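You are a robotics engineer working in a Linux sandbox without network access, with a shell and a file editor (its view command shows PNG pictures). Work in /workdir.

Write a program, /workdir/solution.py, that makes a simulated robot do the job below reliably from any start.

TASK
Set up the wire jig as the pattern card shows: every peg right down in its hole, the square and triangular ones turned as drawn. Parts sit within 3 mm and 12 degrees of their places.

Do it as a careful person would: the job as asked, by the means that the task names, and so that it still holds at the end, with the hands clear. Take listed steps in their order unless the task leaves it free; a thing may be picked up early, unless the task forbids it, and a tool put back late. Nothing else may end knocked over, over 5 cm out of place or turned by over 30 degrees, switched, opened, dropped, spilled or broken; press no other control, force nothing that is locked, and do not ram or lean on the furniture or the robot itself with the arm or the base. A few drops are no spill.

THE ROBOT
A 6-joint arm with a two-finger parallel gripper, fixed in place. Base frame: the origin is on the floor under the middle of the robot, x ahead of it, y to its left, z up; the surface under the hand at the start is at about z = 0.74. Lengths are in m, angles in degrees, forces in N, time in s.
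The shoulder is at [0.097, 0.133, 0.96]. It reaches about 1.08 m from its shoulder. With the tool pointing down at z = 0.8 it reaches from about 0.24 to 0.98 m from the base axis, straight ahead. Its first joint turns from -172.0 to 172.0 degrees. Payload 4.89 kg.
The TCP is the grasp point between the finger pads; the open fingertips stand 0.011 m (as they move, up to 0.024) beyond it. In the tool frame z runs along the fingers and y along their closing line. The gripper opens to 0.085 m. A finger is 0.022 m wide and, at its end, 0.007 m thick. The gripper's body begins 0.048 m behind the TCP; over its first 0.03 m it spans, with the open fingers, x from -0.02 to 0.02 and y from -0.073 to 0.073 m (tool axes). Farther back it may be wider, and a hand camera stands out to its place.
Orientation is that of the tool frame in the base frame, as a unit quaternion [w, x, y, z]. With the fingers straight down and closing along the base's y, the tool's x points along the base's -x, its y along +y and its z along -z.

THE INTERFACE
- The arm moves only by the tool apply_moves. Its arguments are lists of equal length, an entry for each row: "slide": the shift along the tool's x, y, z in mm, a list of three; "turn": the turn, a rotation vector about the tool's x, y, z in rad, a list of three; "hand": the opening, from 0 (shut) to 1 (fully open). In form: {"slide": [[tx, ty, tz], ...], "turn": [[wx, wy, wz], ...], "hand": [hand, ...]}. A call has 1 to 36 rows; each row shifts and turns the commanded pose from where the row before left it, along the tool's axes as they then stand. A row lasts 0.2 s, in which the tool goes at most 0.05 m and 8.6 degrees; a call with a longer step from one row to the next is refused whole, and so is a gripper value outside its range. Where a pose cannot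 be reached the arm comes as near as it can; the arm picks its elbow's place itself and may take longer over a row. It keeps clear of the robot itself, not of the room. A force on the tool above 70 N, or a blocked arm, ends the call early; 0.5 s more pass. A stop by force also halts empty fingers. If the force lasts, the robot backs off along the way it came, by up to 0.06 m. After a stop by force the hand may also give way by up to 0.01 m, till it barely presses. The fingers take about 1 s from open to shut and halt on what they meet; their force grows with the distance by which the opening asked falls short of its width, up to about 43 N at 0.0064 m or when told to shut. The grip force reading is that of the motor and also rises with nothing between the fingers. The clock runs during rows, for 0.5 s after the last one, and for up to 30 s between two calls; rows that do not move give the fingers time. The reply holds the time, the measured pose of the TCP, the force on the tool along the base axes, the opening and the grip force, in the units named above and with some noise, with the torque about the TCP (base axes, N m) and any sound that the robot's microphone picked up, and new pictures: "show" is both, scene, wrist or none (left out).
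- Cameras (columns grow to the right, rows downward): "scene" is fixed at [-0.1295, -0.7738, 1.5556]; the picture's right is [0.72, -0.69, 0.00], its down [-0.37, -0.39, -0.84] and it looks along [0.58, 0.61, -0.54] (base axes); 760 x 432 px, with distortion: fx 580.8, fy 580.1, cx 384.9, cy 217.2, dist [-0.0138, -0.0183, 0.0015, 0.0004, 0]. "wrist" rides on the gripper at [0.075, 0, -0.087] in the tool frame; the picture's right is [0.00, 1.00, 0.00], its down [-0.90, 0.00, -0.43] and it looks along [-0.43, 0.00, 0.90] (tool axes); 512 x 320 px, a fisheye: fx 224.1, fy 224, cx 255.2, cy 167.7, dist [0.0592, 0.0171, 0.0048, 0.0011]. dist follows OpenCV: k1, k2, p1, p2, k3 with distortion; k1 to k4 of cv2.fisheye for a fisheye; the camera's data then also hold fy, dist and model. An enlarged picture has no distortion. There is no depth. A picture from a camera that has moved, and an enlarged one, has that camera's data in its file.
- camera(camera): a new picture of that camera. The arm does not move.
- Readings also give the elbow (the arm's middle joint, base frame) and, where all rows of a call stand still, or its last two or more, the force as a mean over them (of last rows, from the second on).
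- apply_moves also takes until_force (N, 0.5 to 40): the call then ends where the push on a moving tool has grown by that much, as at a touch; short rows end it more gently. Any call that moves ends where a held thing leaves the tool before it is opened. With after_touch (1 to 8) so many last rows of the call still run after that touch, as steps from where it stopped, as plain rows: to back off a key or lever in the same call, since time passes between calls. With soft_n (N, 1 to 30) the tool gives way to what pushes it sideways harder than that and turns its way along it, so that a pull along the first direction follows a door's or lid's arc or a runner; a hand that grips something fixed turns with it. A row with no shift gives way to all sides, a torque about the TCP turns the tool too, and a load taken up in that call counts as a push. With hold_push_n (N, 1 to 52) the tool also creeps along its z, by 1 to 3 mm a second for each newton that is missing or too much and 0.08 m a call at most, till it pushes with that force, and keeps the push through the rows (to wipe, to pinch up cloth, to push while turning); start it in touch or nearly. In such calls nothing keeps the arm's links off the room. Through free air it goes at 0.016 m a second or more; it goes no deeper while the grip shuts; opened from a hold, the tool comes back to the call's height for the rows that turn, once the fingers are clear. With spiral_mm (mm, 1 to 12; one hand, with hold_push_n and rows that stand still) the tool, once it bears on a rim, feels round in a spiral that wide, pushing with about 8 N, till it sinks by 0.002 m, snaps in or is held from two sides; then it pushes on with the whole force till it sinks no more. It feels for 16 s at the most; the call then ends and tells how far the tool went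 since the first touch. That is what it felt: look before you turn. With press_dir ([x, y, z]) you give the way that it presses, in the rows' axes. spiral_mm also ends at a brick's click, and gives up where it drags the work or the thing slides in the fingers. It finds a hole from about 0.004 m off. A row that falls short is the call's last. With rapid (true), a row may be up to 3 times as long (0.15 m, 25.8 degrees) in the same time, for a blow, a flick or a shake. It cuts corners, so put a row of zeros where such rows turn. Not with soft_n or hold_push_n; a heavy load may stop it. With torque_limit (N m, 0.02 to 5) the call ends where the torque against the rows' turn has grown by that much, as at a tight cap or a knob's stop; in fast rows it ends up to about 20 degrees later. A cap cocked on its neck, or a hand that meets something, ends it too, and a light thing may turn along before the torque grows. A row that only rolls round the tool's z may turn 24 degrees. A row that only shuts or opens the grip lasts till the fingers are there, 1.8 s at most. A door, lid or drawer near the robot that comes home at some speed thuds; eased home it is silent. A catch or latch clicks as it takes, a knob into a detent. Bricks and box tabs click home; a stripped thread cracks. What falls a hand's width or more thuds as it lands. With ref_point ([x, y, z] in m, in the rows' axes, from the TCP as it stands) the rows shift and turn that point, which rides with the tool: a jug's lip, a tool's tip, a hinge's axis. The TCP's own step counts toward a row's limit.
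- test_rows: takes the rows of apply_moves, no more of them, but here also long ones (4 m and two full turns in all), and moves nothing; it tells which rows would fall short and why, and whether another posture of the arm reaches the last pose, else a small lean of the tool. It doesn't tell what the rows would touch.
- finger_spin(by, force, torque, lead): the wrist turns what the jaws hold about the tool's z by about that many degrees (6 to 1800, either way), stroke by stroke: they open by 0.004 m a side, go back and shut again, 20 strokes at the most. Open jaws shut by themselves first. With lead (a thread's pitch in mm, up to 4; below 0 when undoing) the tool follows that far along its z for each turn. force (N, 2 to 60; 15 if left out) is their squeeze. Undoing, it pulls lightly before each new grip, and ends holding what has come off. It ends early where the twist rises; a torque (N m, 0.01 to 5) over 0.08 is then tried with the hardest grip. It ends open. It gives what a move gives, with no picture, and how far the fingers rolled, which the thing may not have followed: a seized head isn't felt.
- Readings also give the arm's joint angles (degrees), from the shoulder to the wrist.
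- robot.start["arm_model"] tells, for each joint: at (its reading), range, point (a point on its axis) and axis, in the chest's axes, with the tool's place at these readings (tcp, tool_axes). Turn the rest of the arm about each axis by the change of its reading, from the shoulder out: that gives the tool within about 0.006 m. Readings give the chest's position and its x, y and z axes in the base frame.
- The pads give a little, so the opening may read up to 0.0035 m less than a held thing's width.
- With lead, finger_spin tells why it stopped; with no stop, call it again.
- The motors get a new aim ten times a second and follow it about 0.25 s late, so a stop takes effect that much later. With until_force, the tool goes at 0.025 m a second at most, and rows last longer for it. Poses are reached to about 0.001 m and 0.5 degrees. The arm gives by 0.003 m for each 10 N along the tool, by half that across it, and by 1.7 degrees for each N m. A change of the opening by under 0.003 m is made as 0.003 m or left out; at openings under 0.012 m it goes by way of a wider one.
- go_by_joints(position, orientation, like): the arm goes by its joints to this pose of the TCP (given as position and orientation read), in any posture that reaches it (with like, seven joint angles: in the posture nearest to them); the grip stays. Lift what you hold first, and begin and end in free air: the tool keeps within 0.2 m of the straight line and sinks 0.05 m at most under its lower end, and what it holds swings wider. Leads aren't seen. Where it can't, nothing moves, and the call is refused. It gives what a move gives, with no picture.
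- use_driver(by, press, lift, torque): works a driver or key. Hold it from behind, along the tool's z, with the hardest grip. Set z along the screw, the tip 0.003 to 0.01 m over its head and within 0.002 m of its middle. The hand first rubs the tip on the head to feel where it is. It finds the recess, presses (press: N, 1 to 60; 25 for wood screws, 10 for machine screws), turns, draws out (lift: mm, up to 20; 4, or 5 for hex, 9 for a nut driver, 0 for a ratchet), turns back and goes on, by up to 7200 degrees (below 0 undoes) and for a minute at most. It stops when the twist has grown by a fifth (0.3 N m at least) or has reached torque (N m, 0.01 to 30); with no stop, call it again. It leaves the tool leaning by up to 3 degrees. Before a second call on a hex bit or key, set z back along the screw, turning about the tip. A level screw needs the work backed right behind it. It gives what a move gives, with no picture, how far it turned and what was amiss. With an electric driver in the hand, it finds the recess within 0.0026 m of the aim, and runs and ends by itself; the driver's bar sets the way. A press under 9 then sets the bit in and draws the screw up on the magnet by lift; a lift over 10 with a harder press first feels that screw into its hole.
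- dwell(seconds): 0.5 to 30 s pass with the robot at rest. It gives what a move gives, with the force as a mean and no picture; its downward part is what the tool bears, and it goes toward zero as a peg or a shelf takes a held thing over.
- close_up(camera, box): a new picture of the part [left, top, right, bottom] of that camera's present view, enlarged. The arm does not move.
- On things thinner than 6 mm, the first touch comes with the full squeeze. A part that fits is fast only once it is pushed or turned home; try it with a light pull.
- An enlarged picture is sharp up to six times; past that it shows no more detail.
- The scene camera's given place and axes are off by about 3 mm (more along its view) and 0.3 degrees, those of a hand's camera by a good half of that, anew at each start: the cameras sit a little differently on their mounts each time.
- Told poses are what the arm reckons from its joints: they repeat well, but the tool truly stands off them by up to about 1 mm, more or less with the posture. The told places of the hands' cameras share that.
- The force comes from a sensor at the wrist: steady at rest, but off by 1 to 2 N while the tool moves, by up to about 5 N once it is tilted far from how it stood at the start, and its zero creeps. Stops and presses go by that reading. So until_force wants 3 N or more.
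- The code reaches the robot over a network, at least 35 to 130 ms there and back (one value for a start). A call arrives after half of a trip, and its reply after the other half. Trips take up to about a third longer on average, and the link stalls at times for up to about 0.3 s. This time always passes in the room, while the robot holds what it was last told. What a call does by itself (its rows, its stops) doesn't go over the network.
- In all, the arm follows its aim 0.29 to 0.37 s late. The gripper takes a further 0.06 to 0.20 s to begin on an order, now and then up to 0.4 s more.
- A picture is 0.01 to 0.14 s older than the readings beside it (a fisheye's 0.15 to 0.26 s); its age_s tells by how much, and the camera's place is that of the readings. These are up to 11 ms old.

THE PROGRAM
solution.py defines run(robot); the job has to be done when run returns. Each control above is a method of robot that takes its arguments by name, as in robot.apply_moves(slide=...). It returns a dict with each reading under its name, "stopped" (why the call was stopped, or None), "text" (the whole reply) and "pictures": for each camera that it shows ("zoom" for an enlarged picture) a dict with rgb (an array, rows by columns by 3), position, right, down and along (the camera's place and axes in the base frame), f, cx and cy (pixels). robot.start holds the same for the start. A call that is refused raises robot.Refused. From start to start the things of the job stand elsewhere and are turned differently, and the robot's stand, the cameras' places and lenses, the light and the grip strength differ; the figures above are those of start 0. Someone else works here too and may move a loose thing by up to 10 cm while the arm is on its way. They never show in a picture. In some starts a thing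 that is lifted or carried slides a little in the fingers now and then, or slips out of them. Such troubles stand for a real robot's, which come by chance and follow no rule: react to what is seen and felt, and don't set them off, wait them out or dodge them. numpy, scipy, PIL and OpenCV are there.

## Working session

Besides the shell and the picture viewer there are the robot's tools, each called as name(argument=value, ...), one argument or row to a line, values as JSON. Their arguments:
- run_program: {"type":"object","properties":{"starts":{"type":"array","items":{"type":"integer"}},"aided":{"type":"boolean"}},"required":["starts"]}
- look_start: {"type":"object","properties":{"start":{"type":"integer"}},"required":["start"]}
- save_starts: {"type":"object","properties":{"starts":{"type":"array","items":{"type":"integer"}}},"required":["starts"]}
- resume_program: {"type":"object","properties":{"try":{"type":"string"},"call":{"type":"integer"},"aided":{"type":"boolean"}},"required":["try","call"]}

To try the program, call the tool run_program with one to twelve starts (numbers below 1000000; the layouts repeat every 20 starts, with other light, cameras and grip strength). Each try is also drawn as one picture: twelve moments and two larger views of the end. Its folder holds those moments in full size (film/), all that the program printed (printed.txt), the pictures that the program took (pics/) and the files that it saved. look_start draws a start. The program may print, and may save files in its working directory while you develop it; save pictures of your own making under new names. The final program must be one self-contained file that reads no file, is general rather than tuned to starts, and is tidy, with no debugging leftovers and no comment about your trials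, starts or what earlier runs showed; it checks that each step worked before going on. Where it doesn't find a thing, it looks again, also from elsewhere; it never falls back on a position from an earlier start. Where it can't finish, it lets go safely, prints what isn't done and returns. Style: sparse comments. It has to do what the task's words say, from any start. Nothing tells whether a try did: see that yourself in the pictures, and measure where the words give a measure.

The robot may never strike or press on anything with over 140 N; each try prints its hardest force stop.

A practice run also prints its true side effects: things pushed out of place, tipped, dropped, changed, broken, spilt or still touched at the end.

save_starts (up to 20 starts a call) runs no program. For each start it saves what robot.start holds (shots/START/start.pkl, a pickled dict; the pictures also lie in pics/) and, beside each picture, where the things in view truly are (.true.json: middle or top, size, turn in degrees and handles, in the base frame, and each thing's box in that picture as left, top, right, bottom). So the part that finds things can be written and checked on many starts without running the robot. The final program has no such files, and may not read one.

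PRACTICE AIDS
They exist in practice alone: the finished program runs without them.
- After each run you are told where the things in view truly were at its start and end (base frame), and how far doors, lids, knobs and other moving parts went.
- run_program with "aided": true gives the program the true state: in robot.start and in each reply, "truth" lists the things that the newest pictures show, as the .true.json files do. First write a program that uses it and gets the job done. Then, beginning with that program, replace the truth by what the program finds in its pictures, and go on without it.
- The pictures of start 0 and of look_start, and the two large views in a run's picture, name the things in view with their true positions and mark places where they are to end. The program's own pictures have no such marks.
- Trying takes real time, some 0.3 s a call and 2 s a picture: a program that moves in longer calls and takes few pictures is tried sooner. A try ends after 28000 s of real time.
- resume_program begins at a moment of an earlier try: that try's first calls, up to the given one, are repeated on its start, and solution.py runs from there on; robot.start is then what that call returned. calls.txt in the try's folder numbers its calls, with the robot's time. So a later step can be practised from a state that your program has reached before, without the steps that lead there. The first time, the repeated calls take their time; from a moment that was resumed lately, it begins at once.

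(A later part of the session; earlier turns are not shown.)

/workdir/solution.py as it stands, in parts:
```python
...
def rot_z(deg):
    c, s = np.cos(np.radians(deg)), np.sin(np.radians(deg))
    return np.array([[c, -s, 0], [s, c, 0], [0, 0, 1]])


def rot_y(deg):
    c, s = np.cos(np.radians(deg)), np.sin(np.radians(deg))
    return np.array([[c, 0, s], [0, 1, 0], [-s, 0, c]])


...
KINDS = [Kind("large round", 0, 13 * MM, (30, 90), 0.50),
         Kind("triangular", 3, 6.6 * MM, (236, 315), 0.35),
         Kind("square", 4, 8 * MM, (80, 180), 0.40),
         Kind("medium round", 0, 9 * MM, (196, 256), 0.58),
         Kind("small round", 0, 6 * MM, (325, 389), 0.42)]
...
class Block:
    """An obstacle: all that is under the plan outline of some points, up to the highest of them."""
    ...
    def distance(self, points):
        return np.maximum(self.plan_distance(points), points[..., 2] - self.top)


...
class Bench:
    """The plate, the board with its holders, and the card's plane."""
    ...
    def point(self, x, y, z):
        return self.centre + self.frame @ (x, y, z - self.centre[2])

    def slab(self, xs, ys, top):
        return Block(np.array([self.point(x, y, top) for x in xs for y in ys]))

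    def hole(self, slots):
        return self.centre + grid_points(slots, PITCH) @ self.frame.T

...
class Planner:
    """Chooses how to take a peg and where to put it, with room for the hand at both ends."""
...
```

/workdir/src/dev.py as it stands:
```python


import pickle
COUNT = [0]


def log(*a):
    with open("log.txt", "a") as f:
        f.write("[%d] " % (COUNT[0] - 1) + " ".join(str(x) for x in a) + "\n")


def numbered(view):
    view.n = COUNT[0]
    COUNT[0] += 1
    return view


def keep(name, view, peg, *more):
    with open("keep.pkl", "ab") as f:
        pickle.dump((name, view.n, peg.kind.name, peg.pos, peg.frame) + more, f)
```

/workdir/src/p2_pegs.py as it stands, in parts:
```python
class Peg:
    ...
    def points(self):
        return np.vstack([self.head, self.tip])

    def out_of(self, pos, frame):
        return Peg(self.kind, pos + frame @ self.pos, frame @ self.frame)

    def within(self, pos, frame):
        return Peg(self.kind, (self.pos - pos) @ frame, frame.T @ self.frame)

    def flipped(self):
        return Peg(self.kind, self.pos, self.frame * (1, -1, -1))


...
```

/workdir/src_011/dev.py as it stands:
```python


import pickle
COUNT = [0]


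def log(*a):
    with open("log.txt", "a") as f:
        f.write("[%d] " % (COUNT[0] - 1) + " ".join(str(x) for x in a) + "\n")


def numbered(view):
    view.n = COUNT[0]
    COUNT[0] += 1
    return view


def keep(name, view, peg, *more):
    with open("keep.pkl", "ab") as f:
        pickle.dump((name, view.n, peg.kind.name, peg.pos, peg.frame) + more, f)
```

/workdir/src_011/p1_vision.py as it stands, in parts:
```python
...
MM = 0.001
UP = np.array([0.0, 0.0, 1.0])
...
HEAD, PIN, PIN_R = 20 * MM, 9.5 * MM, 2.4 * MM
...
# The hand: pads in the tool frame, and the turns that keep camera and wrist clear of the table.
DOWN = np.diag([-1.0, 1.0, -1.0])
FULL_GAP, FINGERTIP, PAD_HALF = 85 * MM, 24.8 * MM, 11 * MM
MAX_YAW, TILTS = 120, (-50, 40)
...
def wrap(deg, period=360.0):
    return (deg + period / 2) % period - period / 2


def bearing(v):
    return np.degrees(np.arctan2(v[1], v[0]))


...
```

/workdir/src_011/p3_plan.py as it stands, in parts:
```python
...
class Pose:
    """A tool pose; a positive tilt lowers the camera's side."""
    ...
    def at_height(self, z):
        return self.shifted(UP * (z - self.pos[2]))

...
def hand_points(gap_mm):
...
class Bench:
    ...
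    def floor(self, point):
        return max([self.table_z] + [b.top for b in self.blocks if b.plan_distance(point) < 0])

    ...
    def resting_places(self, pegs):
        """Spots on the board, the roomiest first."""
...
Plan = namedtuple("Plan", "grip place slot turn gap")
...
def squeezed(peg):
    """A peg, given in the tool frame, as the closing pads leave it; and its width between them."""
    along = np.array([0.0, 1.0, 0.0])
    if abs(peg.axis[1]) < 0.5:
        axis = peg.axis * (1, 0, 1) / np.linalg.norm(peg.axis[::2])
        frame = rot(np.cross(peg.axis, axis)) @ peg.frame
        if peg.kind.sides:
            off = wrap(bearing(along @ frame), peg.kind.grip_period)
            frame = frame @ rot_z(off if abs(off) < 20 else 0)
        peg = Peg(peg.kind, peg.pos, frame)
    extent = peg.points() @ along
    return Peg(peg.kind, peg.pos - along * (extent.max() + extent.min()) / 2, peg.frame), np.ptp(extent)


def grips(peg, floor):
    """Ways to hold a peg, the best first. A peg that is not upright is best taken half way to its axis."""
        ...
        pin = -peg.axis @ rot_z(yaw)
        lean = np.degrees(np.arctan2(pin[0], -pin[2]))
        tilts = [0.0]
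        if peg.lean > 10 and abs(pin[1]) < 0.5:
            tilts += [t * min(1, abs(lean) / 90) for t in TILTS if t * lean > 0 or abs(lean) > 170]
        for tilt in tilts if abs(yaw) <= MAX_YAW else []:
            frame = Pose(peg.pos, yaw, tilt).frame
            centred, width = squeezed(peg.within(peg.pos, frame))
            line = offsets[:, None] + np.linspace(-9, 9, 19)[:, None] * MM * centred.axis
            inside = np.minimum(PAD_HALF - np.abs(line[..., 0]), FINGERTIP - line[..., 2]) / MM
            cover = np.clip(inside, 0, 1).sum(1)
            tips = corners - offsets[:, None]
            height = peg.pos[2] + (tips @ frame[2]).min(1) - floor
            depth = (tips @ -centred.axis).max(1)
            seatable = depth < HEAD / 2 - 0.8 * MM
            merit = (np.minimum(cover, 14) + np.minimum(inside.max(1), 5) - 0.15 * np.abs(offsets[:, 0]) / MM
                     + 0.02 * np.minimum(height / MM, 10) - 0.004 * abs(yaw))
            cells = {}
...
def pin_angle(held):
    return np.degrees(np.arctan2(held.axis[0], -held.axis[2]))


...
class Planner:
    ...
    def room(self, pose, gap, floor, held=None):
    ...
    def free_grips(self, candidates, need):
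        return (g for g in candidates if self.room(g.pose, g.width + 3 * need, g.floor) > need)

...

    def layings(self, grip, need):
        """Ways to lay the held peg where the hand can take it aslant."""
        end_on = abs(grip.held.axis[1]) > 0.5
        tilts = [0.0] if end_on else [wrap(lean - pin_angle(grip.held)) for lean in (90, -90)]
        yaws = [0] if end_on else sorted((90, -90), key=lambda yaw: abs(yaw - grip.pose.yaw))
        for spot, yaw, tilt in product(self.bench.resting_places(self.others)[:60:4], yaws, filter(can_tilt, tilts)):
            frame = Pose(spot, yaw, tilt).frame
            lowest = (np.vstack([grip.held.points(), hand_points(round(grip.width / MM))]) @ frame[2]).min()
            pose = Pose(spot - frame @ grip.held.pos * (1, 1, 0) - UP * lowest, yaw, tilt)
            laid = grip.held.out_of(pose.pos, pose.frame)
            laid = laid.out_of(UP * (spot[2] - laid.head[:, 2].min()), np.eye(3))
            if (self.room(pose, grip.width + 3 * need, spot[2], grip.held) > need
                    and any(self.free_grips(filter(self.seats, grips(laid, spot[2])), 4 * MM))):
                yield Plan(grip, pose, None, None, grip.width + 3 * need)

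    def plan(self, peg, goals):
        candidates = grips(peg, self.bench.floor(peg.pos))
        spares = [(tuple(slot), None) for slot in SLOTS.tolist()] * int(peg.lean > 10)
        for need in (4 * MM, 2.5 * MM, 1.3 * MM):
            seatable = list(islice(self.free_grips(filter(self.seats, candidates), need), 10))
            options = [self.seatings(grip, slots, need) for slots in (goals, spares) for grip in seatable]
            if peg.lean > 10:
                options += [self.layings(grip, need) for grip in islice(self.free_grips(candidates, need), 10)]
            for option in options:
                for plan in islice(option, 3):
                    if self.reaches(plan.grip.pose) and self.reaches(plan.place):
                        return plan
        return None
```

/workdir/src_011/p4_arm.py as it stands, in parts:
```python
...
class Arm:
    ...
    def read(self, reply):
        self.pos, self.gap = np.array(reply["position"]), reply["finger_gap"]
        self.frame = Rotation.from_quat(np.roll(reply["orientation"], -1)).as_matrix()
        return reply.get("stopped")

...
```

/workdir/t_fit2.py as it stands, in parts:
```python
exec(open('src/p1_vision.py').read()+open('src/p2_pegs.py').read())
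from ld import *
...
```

View /workdir/v/a.png

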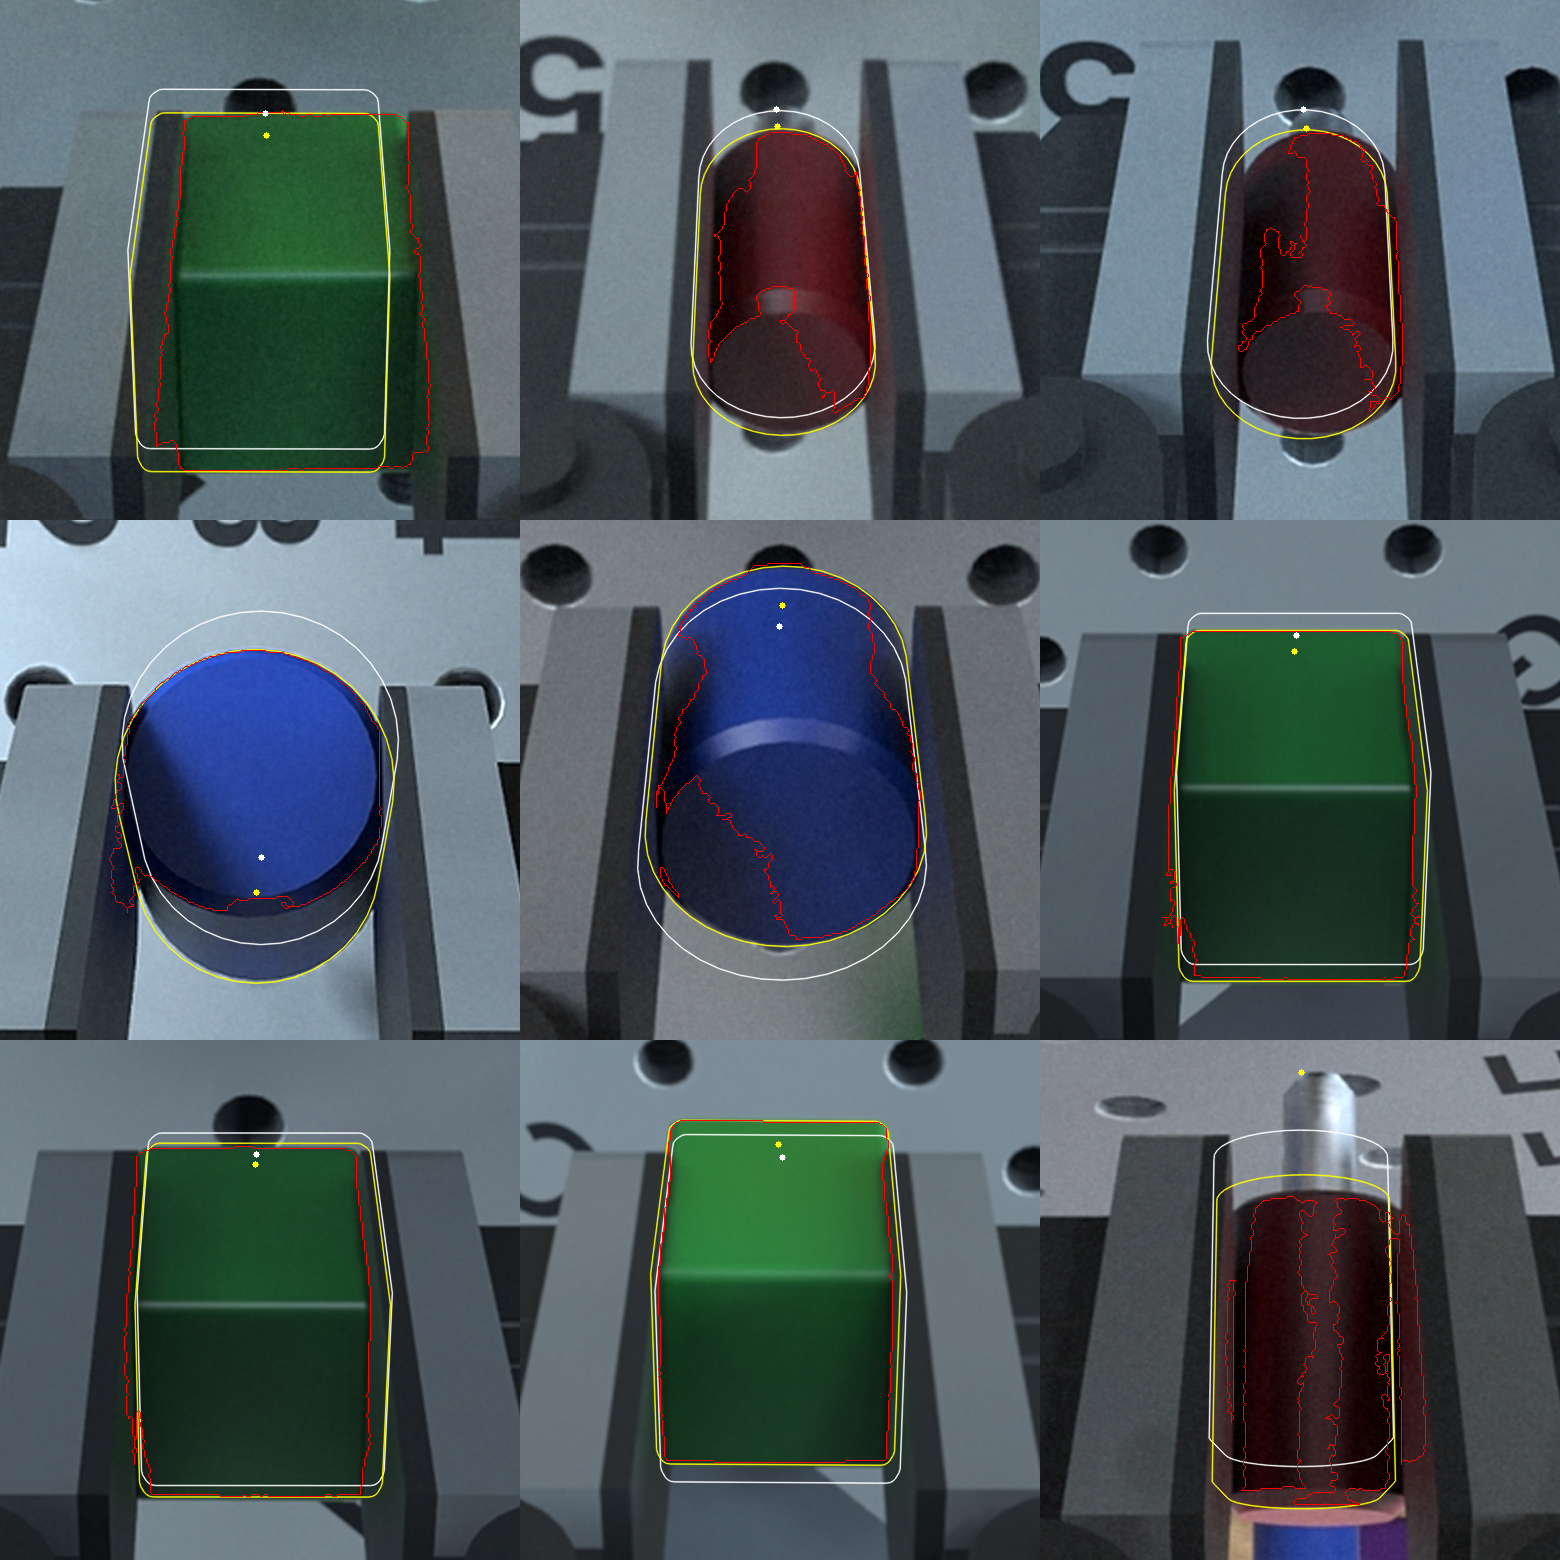

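```bash
cd /workdir && python3 - <<'E'
p='src/p2_pegs.py'; s=open(p).read()
s=s.replace('''    def flipped(self):''','''    def support(self, direction):
        """The middle of what a flat pad touches when it comes against that direction."""
        extent = self.points() @ direction
        return self.points()[extent > extent.max() - 0.3 * MM].mean(0)

    def flipped(self):''')
open(p,'w').write(s)
p='src/p3_plan.py'; s=open(p).read()
s=s.replace('''            line = offsets[:, None] + np.linspace(-9, 9, 19)[:, None] * MM * centred.axis
''','''            contact = (centred.support(ACROSS) + centred.support(-ACROSS)) / 2
            line = offsets[:, None] + contact + np.linspace(-9, 9, 19)[:, None] * MM * centred.axis
''')
s=s.replace('''    along = np.array([0.0, 1.0, 0.0])
''','').replace("bearing(along @ frame)","bearing(ACROSS @ frame)").replace('''    extent = peg.points() @ along
    return Peg(peg.kind, peg.pos - along *''','''    extent = peg.points() @ ACROSS
    return Peg(peg.kind, peg.pos - ACROSS *''')
old=s[s.index('    def layings'):s.index('    def plan(self')]
new='''    def layings(self, grip, need):
        """Ways to lay the held peg where the hand can take it aslant.

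        The pads slip off a lying triangle unless they reach under its base, so it is laid on top of a round peg."""
        end_on = abs(grip.held.axis[1]) > 0.5
        tilts = [0.0] if end_on else [wrap(lean - pin_angle(grip.held)) for lean in (90, -90)]
        yaws = [0, 45, -45, 90] if end_on else sorted((90, -90), key=lambda yaw: abs(yaw - grip.pose.yaw))
        spots, aslant = self.bench.resting_places(self.others)[:60:4], True
        if grip.held.kind.sides == 3:
            aslant = end_on
            if end_on:
                spots = [p.pos + UP * HEAD / 2 for p in self.others if isinstance(p, Peg) and p.lean < 3 and not p.kind.sides]
        for spot, yaw, tilt in product(spots, yaws, filter(can_tilt, tilts)):
            frame = Pose(spot, yaw, tilt).frame
            lowest = (np.vstack([grip.held.points(), hand_points(round(grip.width / MM))]) @ frame[2]).min()
            pose = Pose(spot - frame @ (grip.held.pos - grip.held.axis * 1.5 * MM) * (1, 1, 0) - UP * lowest, yaw, tilt)
            laid = grip.held.out_of(pose.pos, pose.frame)
            laid = laid.out_of(UP * (spot[2] - laid.head[:, 2].min()), np.eye(3))
            onward = self.free_grips(filter(self.seats, grips(laid, self.bench.floor(spot))), 3 * MM)
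            if self.room(pose, grip.width + 3 * need, spot[2], grip.held) > need and (any(onward) or not aslant):
                yield Plan(grip, pose, None, None, grip.width + 3 * need)

'''
s=s.replace(old,new)
open(p,'w').write(s)
p='src/p1_vision.py'; s=open(p).read()
s=s.replace('''DOWN = np.diag([-1.0, 1.0, -1.0])
''','''DOWN, ACROSS = np.diag([-1.0, 1.0, -1.0]), np.array([0.0, 1.0, 0.0])
''')
open(p,'w').write(s)
E
python3 build.py; cat t_plan.py | head -40; grep -A3 "^\[167\] peg" runs/011_start27/log.txt | head -3 | cut -c1-150
```

```text
1220 lines
from solution import *
import solution, time
solution.log=print
from ld import *
b=Bench(np.array([0.675,-0.04,0.768]),0)
b.board=b.slab((-0.16,0.16),(-0.4,0.4),0.752)
b.blocks=[b.plate,b.board,b.slab((-0.075,0.075),(0.15,0.29),0.764),b.slab((-0.075,0.075),(-0.29,-0.15),0.764)]
b.card=(b.point(0.18,0,0.74),np.array([-0.866,0,0.5]))
K={k.name[:2]:k for k in KINDS}
def show(name,peg,goals,others=[]):
    t=time.time(); p=Planner(b,others,lambda p:True).plan(peg,goals)
    if p is None: print(name,None,round(time.time()-t,2)); return
    g=p.grip
    print(name,'grip',(g.pose.pos*1000).round(1),round(g.pose.yaw),round(g.pose.tilt),'held',(g.held.pos*1000).round(1),'w %.1f merit %.1f'%(g.width*1000,g.merit),'| place',(p.place.pos*1000).round(1),round(p.place.yaw),round(p.place.tilt),p.slot,p.turn,'gap %.1f'%(p.gap*1000),'%.2fs'%(time.time()-t))
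    return p
show('large',Peg(K['la'],b.point(0,-0.22,0.774)),[((3,4),0)])
show('tri',Peg(K['tr'],b.point(0,0.22,0.774),rot_z(30)),[((0,4),0)])
show('sq',Peg(K['sq'],b.point(0,0.22,0.774),rot_z(0)),[((5,2),45)])
show('small st',Peg(K['sm'],b.point(0,-0.139,0.7715)),[((0,2),0)])
show('small st card',Peg(K['sm'],b.point(0.15,-0.139,0.7715)),[((0,2),0)])
for k,r in (('sm',6),('me',9),('sq',8),('la',13),('tr',6.6)):
    for nm,x,y,pin in (('gap',0,0.098+0.016,90),('free',-0.12,0,90),('freex',-0.12,0,0),('free-x',0.12,0,180),('along',0,0.098+r/1000+0.001,0)):
        show(k+' lying '+nm,Peg(K[k],b.point(x,y,0.752+r/1000),rot_z(pin+180)@rot_y(90)),[((5,2),45)])
show('inverted',Peg(K['me'],b.point(-0.12,0,0.762)).flipped(),[((5,2),45)])
show('inclined',Peg(K['la'],b.point(-0.12,0,0.752+0.016),rot_z(90)@rot_y(41)),[((3,4),45)])
[167] peg triangular [593.9 -30.6 773.8] lean 90.0 pin -37 face -124.0 agree 0.94
[167]   plan grip yaw -37 tilt 0 place yaw -90 tilt -0 None gap 33.5
[167]    apply 5 {} [593.1 -31.7 848.2] 0.034 None
```

```bash
cd /workdir && cat > mc.py <<'E'
from solution import *
import solution, time, sys
solution.log=lambda *a:None
np.set_printoptions(suppress=True,linewidth=200)
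K={k.name[:2]:k for k in KINDS}
b=Bench(np.array([0.675,-0.04,0.768]),0)
b.board=b.slab((-0.16,0.16),(-0.4,0.4),0.752)
b.blocks=[b.plate,b.board,b.slab((-0.078,0.078),(0.148,0.293),0.764),b.slab((-0.078,0.078),(-0.293,-0.148),0.764)]
b.card=(b.point(0.2416,0,0.86),np.array([-0.866,0,0.5]))
PAT={'E4':'la','E7':'me','B3':'me','H3':'me','E1':'tr','C6':'sq','G6':'sq','C1':'sm','G1':'sm','A5':'sm','I5':'sm','A7':'sm','I7':'sm'}
TURN={'sq':45,'tr':0}
sl=lambda s:(int(s[1])-1,ord(s[0])-65)
def goal(s): k=PAT[s]; return Peg(K[k],b.hole(sl(s))+UP*HEAD/2,rot_z(TURN.get(k,0)))
R={'la':13,'me':9,'sq':8,'sm':6,'tr':6.6}
def case(seed,where):
    g=np.random.default_rng(seed); names=list(PAT); n=g.integers(13); k=PAT[names[n]]
    others=[goal(s) for s in names[:n]]; goals=[(sl(s),TURN.get(k,0)) for s in names[n:] if PAT[s]==k]
    while True:
        p=b.point(g.uniform(-.07,.07),g.uniform(-.088,.088),0) if where=='plate' else b.point(g.uniform(-.15,.15),g.uniform(-.3,.3),0)
        f=b.floor(p)
        if where!='plate' and f>0.76: continue
        peg=Peg(K[k],p+UP*(f+R[k]*MM),rot_z(g.uniform(0,360))@rot_y(90))
        pts=np.vstack([peg.points(),peg.pos+np.linspace(-.0195,.01,12)[:,None]*peg.axis,(peg.head+peg.head[::-1])/2,peg.head-np.outer((peg.head-peg.pos)@peg.axis,peg.axis)])
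        if all(o.distance(pts).min()>0 for o in [Block(o.points()) for o in others]+[x for x in b.blocks if x.top>f+.001]): return peg,goals,others
def one(a):
    peg,goals,others=case(*a); t=time.time()
    p=Planner(b,others,lambda p:True).plan(peg,goals)
    return a,peg.kind.name[:2],len(others),((peg.pos-b.centre)[:2]*1000).round(),round(bearing(-peg.axis)),p and ('lay' if p.slot is None else 'goal' if p.turn is not None else 'spare'),time.time()-t
if __name__=='__main__':
    from multiprocessing import Pool
    import collections
    for where in ('plate','board'):
        with Pool(2) as P: res=P.map(one,[(s,where) for s in range(int(sys.argv[1]))],1)
        print(where,collections.Counter(r[5] for r in res),'time',np.percentile([r[6] for r in res],[50,90,100]).round(1))
        for r in res:
            if r[5] is None: print('  ',r[0][0],*r[1:5],end=';')
        print()
E
export OMP_NUM_THREADS=1; time python3 mc.py 150
```

```text
plate Counter({'lay': 87, 'goal': 41, None: 16, 'spare': 6}) time [0.1 0.2 0.3]
   7 sm 12 [56. 49.] -99;   10 sm 10 [-41.  58.] -126;   33 sm 11 [  6. -52.] 6;   36 tr 4 [26.  2.] 13;   39 sm 12 [11. 51.] -126;   50 sm 10 [-37.  26.] -157;   70 sm 8 [34. -7.] -105;   71 sm 12 [ 4. 46.] 49;   86 sm 12 [-45.  20.] -46;   90 sm 8 [25.  3.] -29;   101 tr 4 [-29.  74.] 133;   128 sm 9 [ 52. -27.] 115;   130 sm 9 [35. -8.] -177;   137 sq 6 [-31. -13.] 45;   140 sm 8 [17. 36.] -100;   145 sq 6 [53. 32.] -82;
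board Counter({'lay': 88, 'goal': 48, None: 7, 'spare': 7}) time [0.  0.1 0.3]
   22 sm 10 [ -90. -247.] 55;   39 sm 12 [  87. -209.] -98;   51 tr 4 [-99.  -8.] -52;   70 sm 8 [  67. -107.] 167;   85 sm 9 [  88. -161.] 59;   111 sq 6 [-99.   4.] 57;   149 tr 4 [-90.  -6.] 177;
real	0m11.201s
user	0m20.552s
sys	0m0.751s
```

```bash
cd /workdir && cat > mc2.py <<'E'
from mc import *
def free(a):
    peg,goals,others=case(*a); P=Planner(b,others,lambda p:True)
    if P.plan(peg,goals): return None
    floor=b.floor(peg.pos); out=[]
    for skew in (15,30,45,75,90):
        ok=False
        for sgn in (-1,1):
            yaw=bearing(peg.axis)+sgn*skew; F=Pose(peg.pos,yaw).frame
            pts=peg.within(peg.pos,F).points()
            for dx in np.arange(-12,13,3)*MM:
                y=pts[np.abs(pts[:,0]+dx)<13*MM,1]; y=np.r_[y,-R[peg.kind.name[:2]]*MM,R[peg.kind.name[:2]]*MM]
                pose=Pose(peg.pos+F@(-dx,(y.max()+y.min())/2,0),yaw).at_height(floor+FINGERTIP+max(1,R[peg.kind.name[:2]]-4)*MM)
                ok|=P.room(pose,np.ptp(y)+3*MM,floor)>1*MM
        out.append(int(ok))
    rem=[Planner(b,others[:i]+others[i+1:],lambda p:True).plan(peg,goals) is not None for i in np.argsort([np.linalg.norm(o.pos-peg.pos) for o in others])[:3]]
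    return a,peg.kind.name[:2],out,np.array(rem,int)
from multiprocessing import Pool
for where in ('plate','board'):
    with Pool(2) as P: res=[r for r in P.map(free,[(s,where) for s in range(200)],1) if r]
    for r in res: print(*r)
E
export OMP_NUM_THREADS=1; time python3 mc2.py | paste - - 
```

```text
(7, 'plate') sm [1, 0, 1, 1, 1] [1 1 0]	(10, 'plate') sm [0, 0, 0, 1, 0] [1 1 0]
(33, 'plate') sm [0, 1, 0, 0, 0] [1 1 0]	(36, 'plate') tr [1, 1, 0, 0, 0] [0 0 0]
(39, 'plate') sm [0, 0, 0, 0, 0] [1 1 0]	(50, 'plate') sm [1, 0, 0, 0, 0] [1 1 1]
(70, 'plate') sm [0, 0, 0, 0, 0] [1 1 0]	(71, 'plate') sm [0, 1, 0, 0, 0] [1 1 0]
(86, 'plate') sm [1, 1, 1, 1, 0] [1 1 0]	(90, 'plate') sm [1, 1, 1, 0, 0] [1 1 0]
(101, 'plate') tr [1, 1, 1, 1, 0] [1 0 0]	(128, 'plate') sm [0, 0, 1, 1, 0] [1 1 0]
(130, 'plate') sm [1, 1, 0, 0, 0] [1 1 0]	(137, 'plate') sq [1, 1, 1, 1, 0] [1 1 0]
(140, 'plate') sm [0, 1, 1, 1, 0] [1 0 1]	(145, 'plate') sq [0, 0, 0, 1, 0] [1 1 0]
(159, 'plate') sm [1, 1, 1, 0, 0] [1 1 0]	(166, 'plate') sm [1, 1, 1, 1, 0] [1 1 0]
(169, 'plate') sm [0, 1, 1, 1, 0] [1 1 0]	(171, 'plate') sm [0, 0, 0, 0, 0] [1 1 0]
(181, 'plate') sm [0, 1, 1, 1, 0] [1 1 0]	(22, 'board') sm [0, 1, 1, 1, 0] [0 0 0]
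(39, 'board') sm [0, 0, 0, 1, 1] [0 0 0]	(51, 'board') tr [1, 1, 1, 1, 1] [0 0 0]
(70, 'board') sm [0, 0, 1, 1, 1] [0 0 0]	(85, 'board') sm [0, 1, 1, 1, 1] [0 0 0]
(111, 'board') sq [1, 1, 1, 1, 1] [0 0 0]	(149, 'board') tr [1, 1, 0, 0, 0] [0 0 0]
(169, 'board') sm [0, 0, 0, 1, 1] [0 0 0]	(171, 'board') sm [0, 0, 1, 1, 1] [0 0 0]
(174, 'board') tr [1, 1, 1, 1, 1] [0 0 0]	(188, 'board') sq [0, 1, 1, 1, 1] [0 0 0]
real	0m21.864s
user	0m41.178s
sys	0m1.160s
```

```bash
cd /workdir && ls && cat build.py && wc -l src/*.py && cat src/p1_vision.py
```

```text
base.py
build.py
ev.py
ev2.py
ins.py
ld.py
mc.py
mc2.py
mont.py
pics
rp.py
runs
shots
solution.py
src
src_008
src_011
start0
t1.py
t2.py
t3.py
t4.py
t5.py
t6.py
t7.py
t8.py
t_cal.py
t_card0.py
t_fit.py
t_fit2.py
t_fit3.py
t_plan.py
v
import sys
parts=[open(f'src/{n}.py').read() for n in ('p1_vision','p2_pegs','p3_plan','p4_arm','p5_job')]
s=''.join(parts)
if len(sys.argv)>1 and sys.argv[1]=='final':
    s=''.join(l for l in s.splitlines(True) if '# dbg' not in l)
else:
    s+=open('src/dev.py').read()
    for extra in sys.argv[1:]: s+=open(extra).read()
open('solution.py','w').write(s)
print(len(s.splitlines()),'lines')
   21 src/dev.py
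  197 src/p1_vision.py
  238 src/p2_pegs.py
  295 src/p3_plan.py
  113 src/p4_arm.py
  356 src/p5_job.py
 1220 total
"""Sets up the wire jig: reads the pattern card, then seats every peg in its hole."""
from collections import namedtuple
from functools import lru_cache
from itertools import islice, product

import cv2
import numpy as np
from scipy.ndimage import map_coordinates
from scipy.optimize import least_squares
from scipy.spatial import cKDTree
from scipy.spatial.transform import Rotation

MM = 0.001
UP = np.array([0.0, 0.0, 1.0])

# Sizes of the parts.
TABLE_Z = 0.74
BOARD_T, HOLDER_T, PLATE_T = 12 * MM, 12 * MM, 16 * MM
PLATE_HALF = (80 * MM, 98 * MM)
ROWS, COLS, PITCH, HOLE_D = 7, 9, 18 * MM, 5.7 * MM
CARD_PITCH, CARD_DOT = 27 * MM, 7 * MM
HEAD, PIN, PIN_R = 20 * MM, 9.5 * MM, 2.4 * MM
SLOTS = np.array([(r, c) for r in range(ROWS) for c in range(COLS)])

# The hand: pads in the tool frame, and the turns that keep camera and wrist clear of the table.
DOWN, ACROSS = np.diag([-1.0, 1.0, -1.0]), np.array([0.0, 1.0, 0.0])
FULL_GAP, FINGERTIP, PAD_HALF = 85 * MM, 24.8 * MM, 11 * MM
MAX_YAW, TILTS = 120, (-50, 40)
STILL = [0.0, 0.0, 0.0]


def rot_z(deg):
    c, s = np.cos(np.radians(deg)), np.sin(np.radians(deg))
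    return np.array([[c, -s, 0], [s, c, 0], [0, 0, 1]])


def rot_y(deg):
    c, s = np.cos(np.radians(deg)), np.sin(np.radians(deg))
    return np.array([[c, 0, s], [0, 1, 0], [-s, 0, c]])


def rot(vec):
    return cv2.Rodrigues(np.asarray(vec, float))[0]


def wrap(deg, period=360.0):
    return (deg + period / 2) % period - period / 2


def bearing(v):
    return np.degrees(np.arctan2(v[1], v[0]))


class Kind:
    """A sort of peg. Its frame sits in the middle of the head, z away from the pin, x through a face."""

    def __init__(self, name, sides, inradius, hue, saturation):
        self.name, self.sides, self.hue, self.saturation = name, sides, hue, saturation
        self.period, self.grip_period = 360 / max(sides, 1), 360 / np.lcm(max(sides, 1), 2)
        if sides:
            edge = 0.95 * MM
            centres = np.radians((np.arange(sides) + 0.5) * self.period)
            arcs = (centres[:, None] + np.radians(self.period) * np.linspace(-0.5, 0.5, 5)).ravel()
            core = np.repeat(self.ring(centres), 5, 0) * (inradius - edge) / np.cos(np.pi / sides)
            levels = [(core + self.ring(arcs) * edge * np.cos(a), s * (HEAD / 2 - edge + edge * np.sin(a)))
                      for s in (-1, 1) for a in (0, np.pi / 4, np.pi / 2)]
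        else:
            ring = self.ring(np.linspace(0, 2 * np.pi, 40, endpoint=False))
            levels = [(ring * inradius, -HEAD / 2), (ring * inradius, HEAD / 2 - MM),
                      (ring * (inradius - MM), HEAD / 2)]
        self.hull = np.vstack([p + UP * z for p, z in levels])
        normals = np.vstack([UP, -UP, self.ring(np.radians(np.arange(sides) * self.period))])
        self.faces = [(n, self.hull @ n > (self.hull @ n).max() - 1.05 * MM) for n in normals]
        self.bound = np.linalg.norm(self.hull, axis=1).max()

    @staticmethod
    def ring(angles):
        return np.stack([np.cos(angles), np.sin(angles), 0 * angles], -1)


KINDS = [Kind("large round", 0, 13 * MM, (30, 90), 0.50),
         Kind("triangular", 3, 6.6 * MM, (236, 315), 0.35),
         Kind("square", 4, 8 * MM, (80, 180), 0.40),
         Kind("medium round", 0, 9 * MM, (196, 256), 0.58),
         Kind("small round", 0, 6 * MM, (325, 389), 0.42)]


class View:
    """An undistorted picture; mount is the camera's error (shift, turn) in its own axes."""

    def __init__(self, picture, mount=np.zeros(6)):
        self.rgb = np.ascontiguousarray(picture["rgb"])
        self.f, self.centre = picture["f"], np.array([picture["cx"], picture["cy"]])
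        self.told = (np.array(picture["position"]),
                     np.array([picture["right"], picture["down"], picture["along"]]).T)
        self.hsv = cv2.cvtColor(cv2.GaussianBlur(self.rgb.astype(np.float32), (0, 0), 0.8), cv2.COLOR_RGB2HSV)
        self.remount(mount)

    def remount(self, mount):
        self.pos = self.told[0] + self.told[1] @ mount[:3]
        self.axes = self.told[1] @ rot(mount[3:])

    def project(self, points):
        d = (points - self.pos) @ self.axes
        return self.centre + self.f * d[..., :2] / np.maximum(d[..., 2:], 1e-3)

    def cast(self, pixels, point, normal=UP):
        xy = (pixels - self.centre) / self.f
        rays = np.concatenate([xy, np.ones_like(xy[..., :1])], -1) @ self.axes.T
        return self.pos + rays * ((point - self.pos) @ normal / (rays @ normal))[..., None]

    def scale(self, point):
        return self.f / ((point - self.pos) @ self.axes[:, 2])

    def shows(self, pixels, margin=2):
        return np.all((pixels >= margin) & (pixels < np.array(self.rgb.shape[1::-1]) - 1 - margin), -1)

    def sample(self, pixels):
        at = [pixels[..., 1], pixels[..., 0]]
        return np.stack([map_coordinates(self.rgb[..., k], at, float, 1, "nearest") for k in range(3)], -1)

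    def mask(self, kind, lenience=1.0):
        """Pixels of a kind's colour; near the ends of its hue range they have to be more saturated."""
        hue, saturation, value = np.moveaxis(self.hsv, -1, 0)
        depth = np.ptp(kind.hue) / 2 - np.abs(wrap(hue - np.mean(kind.hue)))
        strength = np.minimum(depth / 20, 1) * saturation
        return ((strength > kind.saturation * lenience) & (value * saturation > 12)).astype(np.uint8)


def outlines(mask, least):
    found, tree = cv2.findContours(mask, cv2.RETR_CCOMP, cv2.CHAIN_APPROX_NONE)
    return [c[:, 0].astype(float) for i, c in enumerate(found) if tree[0, i, 3] < 0 and cv2.contourArea(c) >= least]


def centroid(outline):
    m = cv2.moments(outline.astype(np.float32))
    return np.array([m["m10"], m["m01"]]) / m["m00"]


def dark_dots(view, point, frame, diameter, spread):
    """Pixels of the round dark spots of about that diameter on the plane through point."""
    size = int(np.clip(diameter * view.scale(point) * 1.8, 9, 101)) | 1
    grey = cv2.GaussianBlur(view.rgb.max(-1).astype(np.float32), (0, 0), max(0.7, size / 50))
    ground = cv2.morphologyEx(grey, cv2.MORPH_CLOSE, np.ones((size, size), np.uint8))
    ground = cv2.GaussianBlur(ground, (0, 0), size / 6)
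    dark = cv2.morphologyEx((grey < 0.7 * ground).astype(np.uint8), cv2.MORPH_OPEN, np.ones((3, 3), np.uint8))
    dots = []
    for outline in outlines(dark, 5):
        if len(outline) < 6 or not view.shows(outline, 1).all():
            continue
        flat = (view.cast(outline, point, frame[:, 2]) - point) @ frame[:, :2]
        if np.ptp(flat, axis=0).max() > 3 * diameter:
            continue
        half_pixel = 0.5 / view.scale(view.cast(outline[0], point, frame[:, 2]))
        middle = centroid(flat * 1000) / 1000
        radii = np.linalg.norm(flat - middle, axis=1)
        if (abs(np.log(2 * (radii.mean() + half_pixel) / diameter)) < spread
                and radii.std() < 0.07 * radii.mean() + 0.7 * half_pixel):
            dots.append(view.project(point + frame[:, :2] @ middle))
    return np.array(dots).reshape(-1, 2)


def find_grid(points, pitch):
    """Picks the hole grid out of plane points (x up the rows, y to the left): indices and their (row, column)."""
    best = (np.zeros(0, int), np.zeros((0, 2), int))
    if len(points) < 9:
        return best
    dist, near = cKDTree(points).query(points, 5)
    seeds = [i for i in np.argsort(np.ptp(dist[:, 1:], axis=1)) if abs(np.log(dist[i, 1] / pitch)) < 0.4]
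    for seed in seeds[:12]:
        steps = points[near[seed, 1:]] - points[seed]
        basis = np.array([steps[np.argmax(steps[:, 0])], steps[np.argmin(steps[:, 1])]])
        if abs(np.linalg.det(basis)) < 0.3 * pitch ** 2:
            continue
        cells = (points - points[seed]) @ np.linalg.inv(basis)
        for reach in (1, 2, 3, 5, 8, 8):
            whole = np.round(cells)
            on = (np.abs(cells - whole).max(1) < 0.15) & (np.abs(whole).max(1) <= reach)
            mapping = cv2.findHomography(points[on], whole[on])[0] if on.sum() >= 6 else None
            if mapping is not None:
                cells = cv2.perspectiveTransform(points[None], mapping)[0]
        for corner in -SLOTS:
            slots = (whole - corner).astype(int)
            inside = on & np.all((slots >= 0) & (slots < (ROWS, COLS)), 1)
            if inside.sum() > len(best[0]):
                best = np.flatnonzero(inside), slots[inside]
    return best


def grid_points(slots, pitch):
    slots = np.asarray(slots, float)
    return np.stack([slots[..., 0] - ROWS // 2, COLS // 2 - slots[..., 1], 0 * slots[..., 0]], -1) * pitch


def is_whole_grid(slots):
    rows, cols = np.bincount(slots[:, 0], minlength=ROWS), np.bincount(slots[:, 1], minlength=COLS)
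    return len(slots) >= 32 and min(rows[0], rows[-1], cols[0], cols[-1]) >= 2
```

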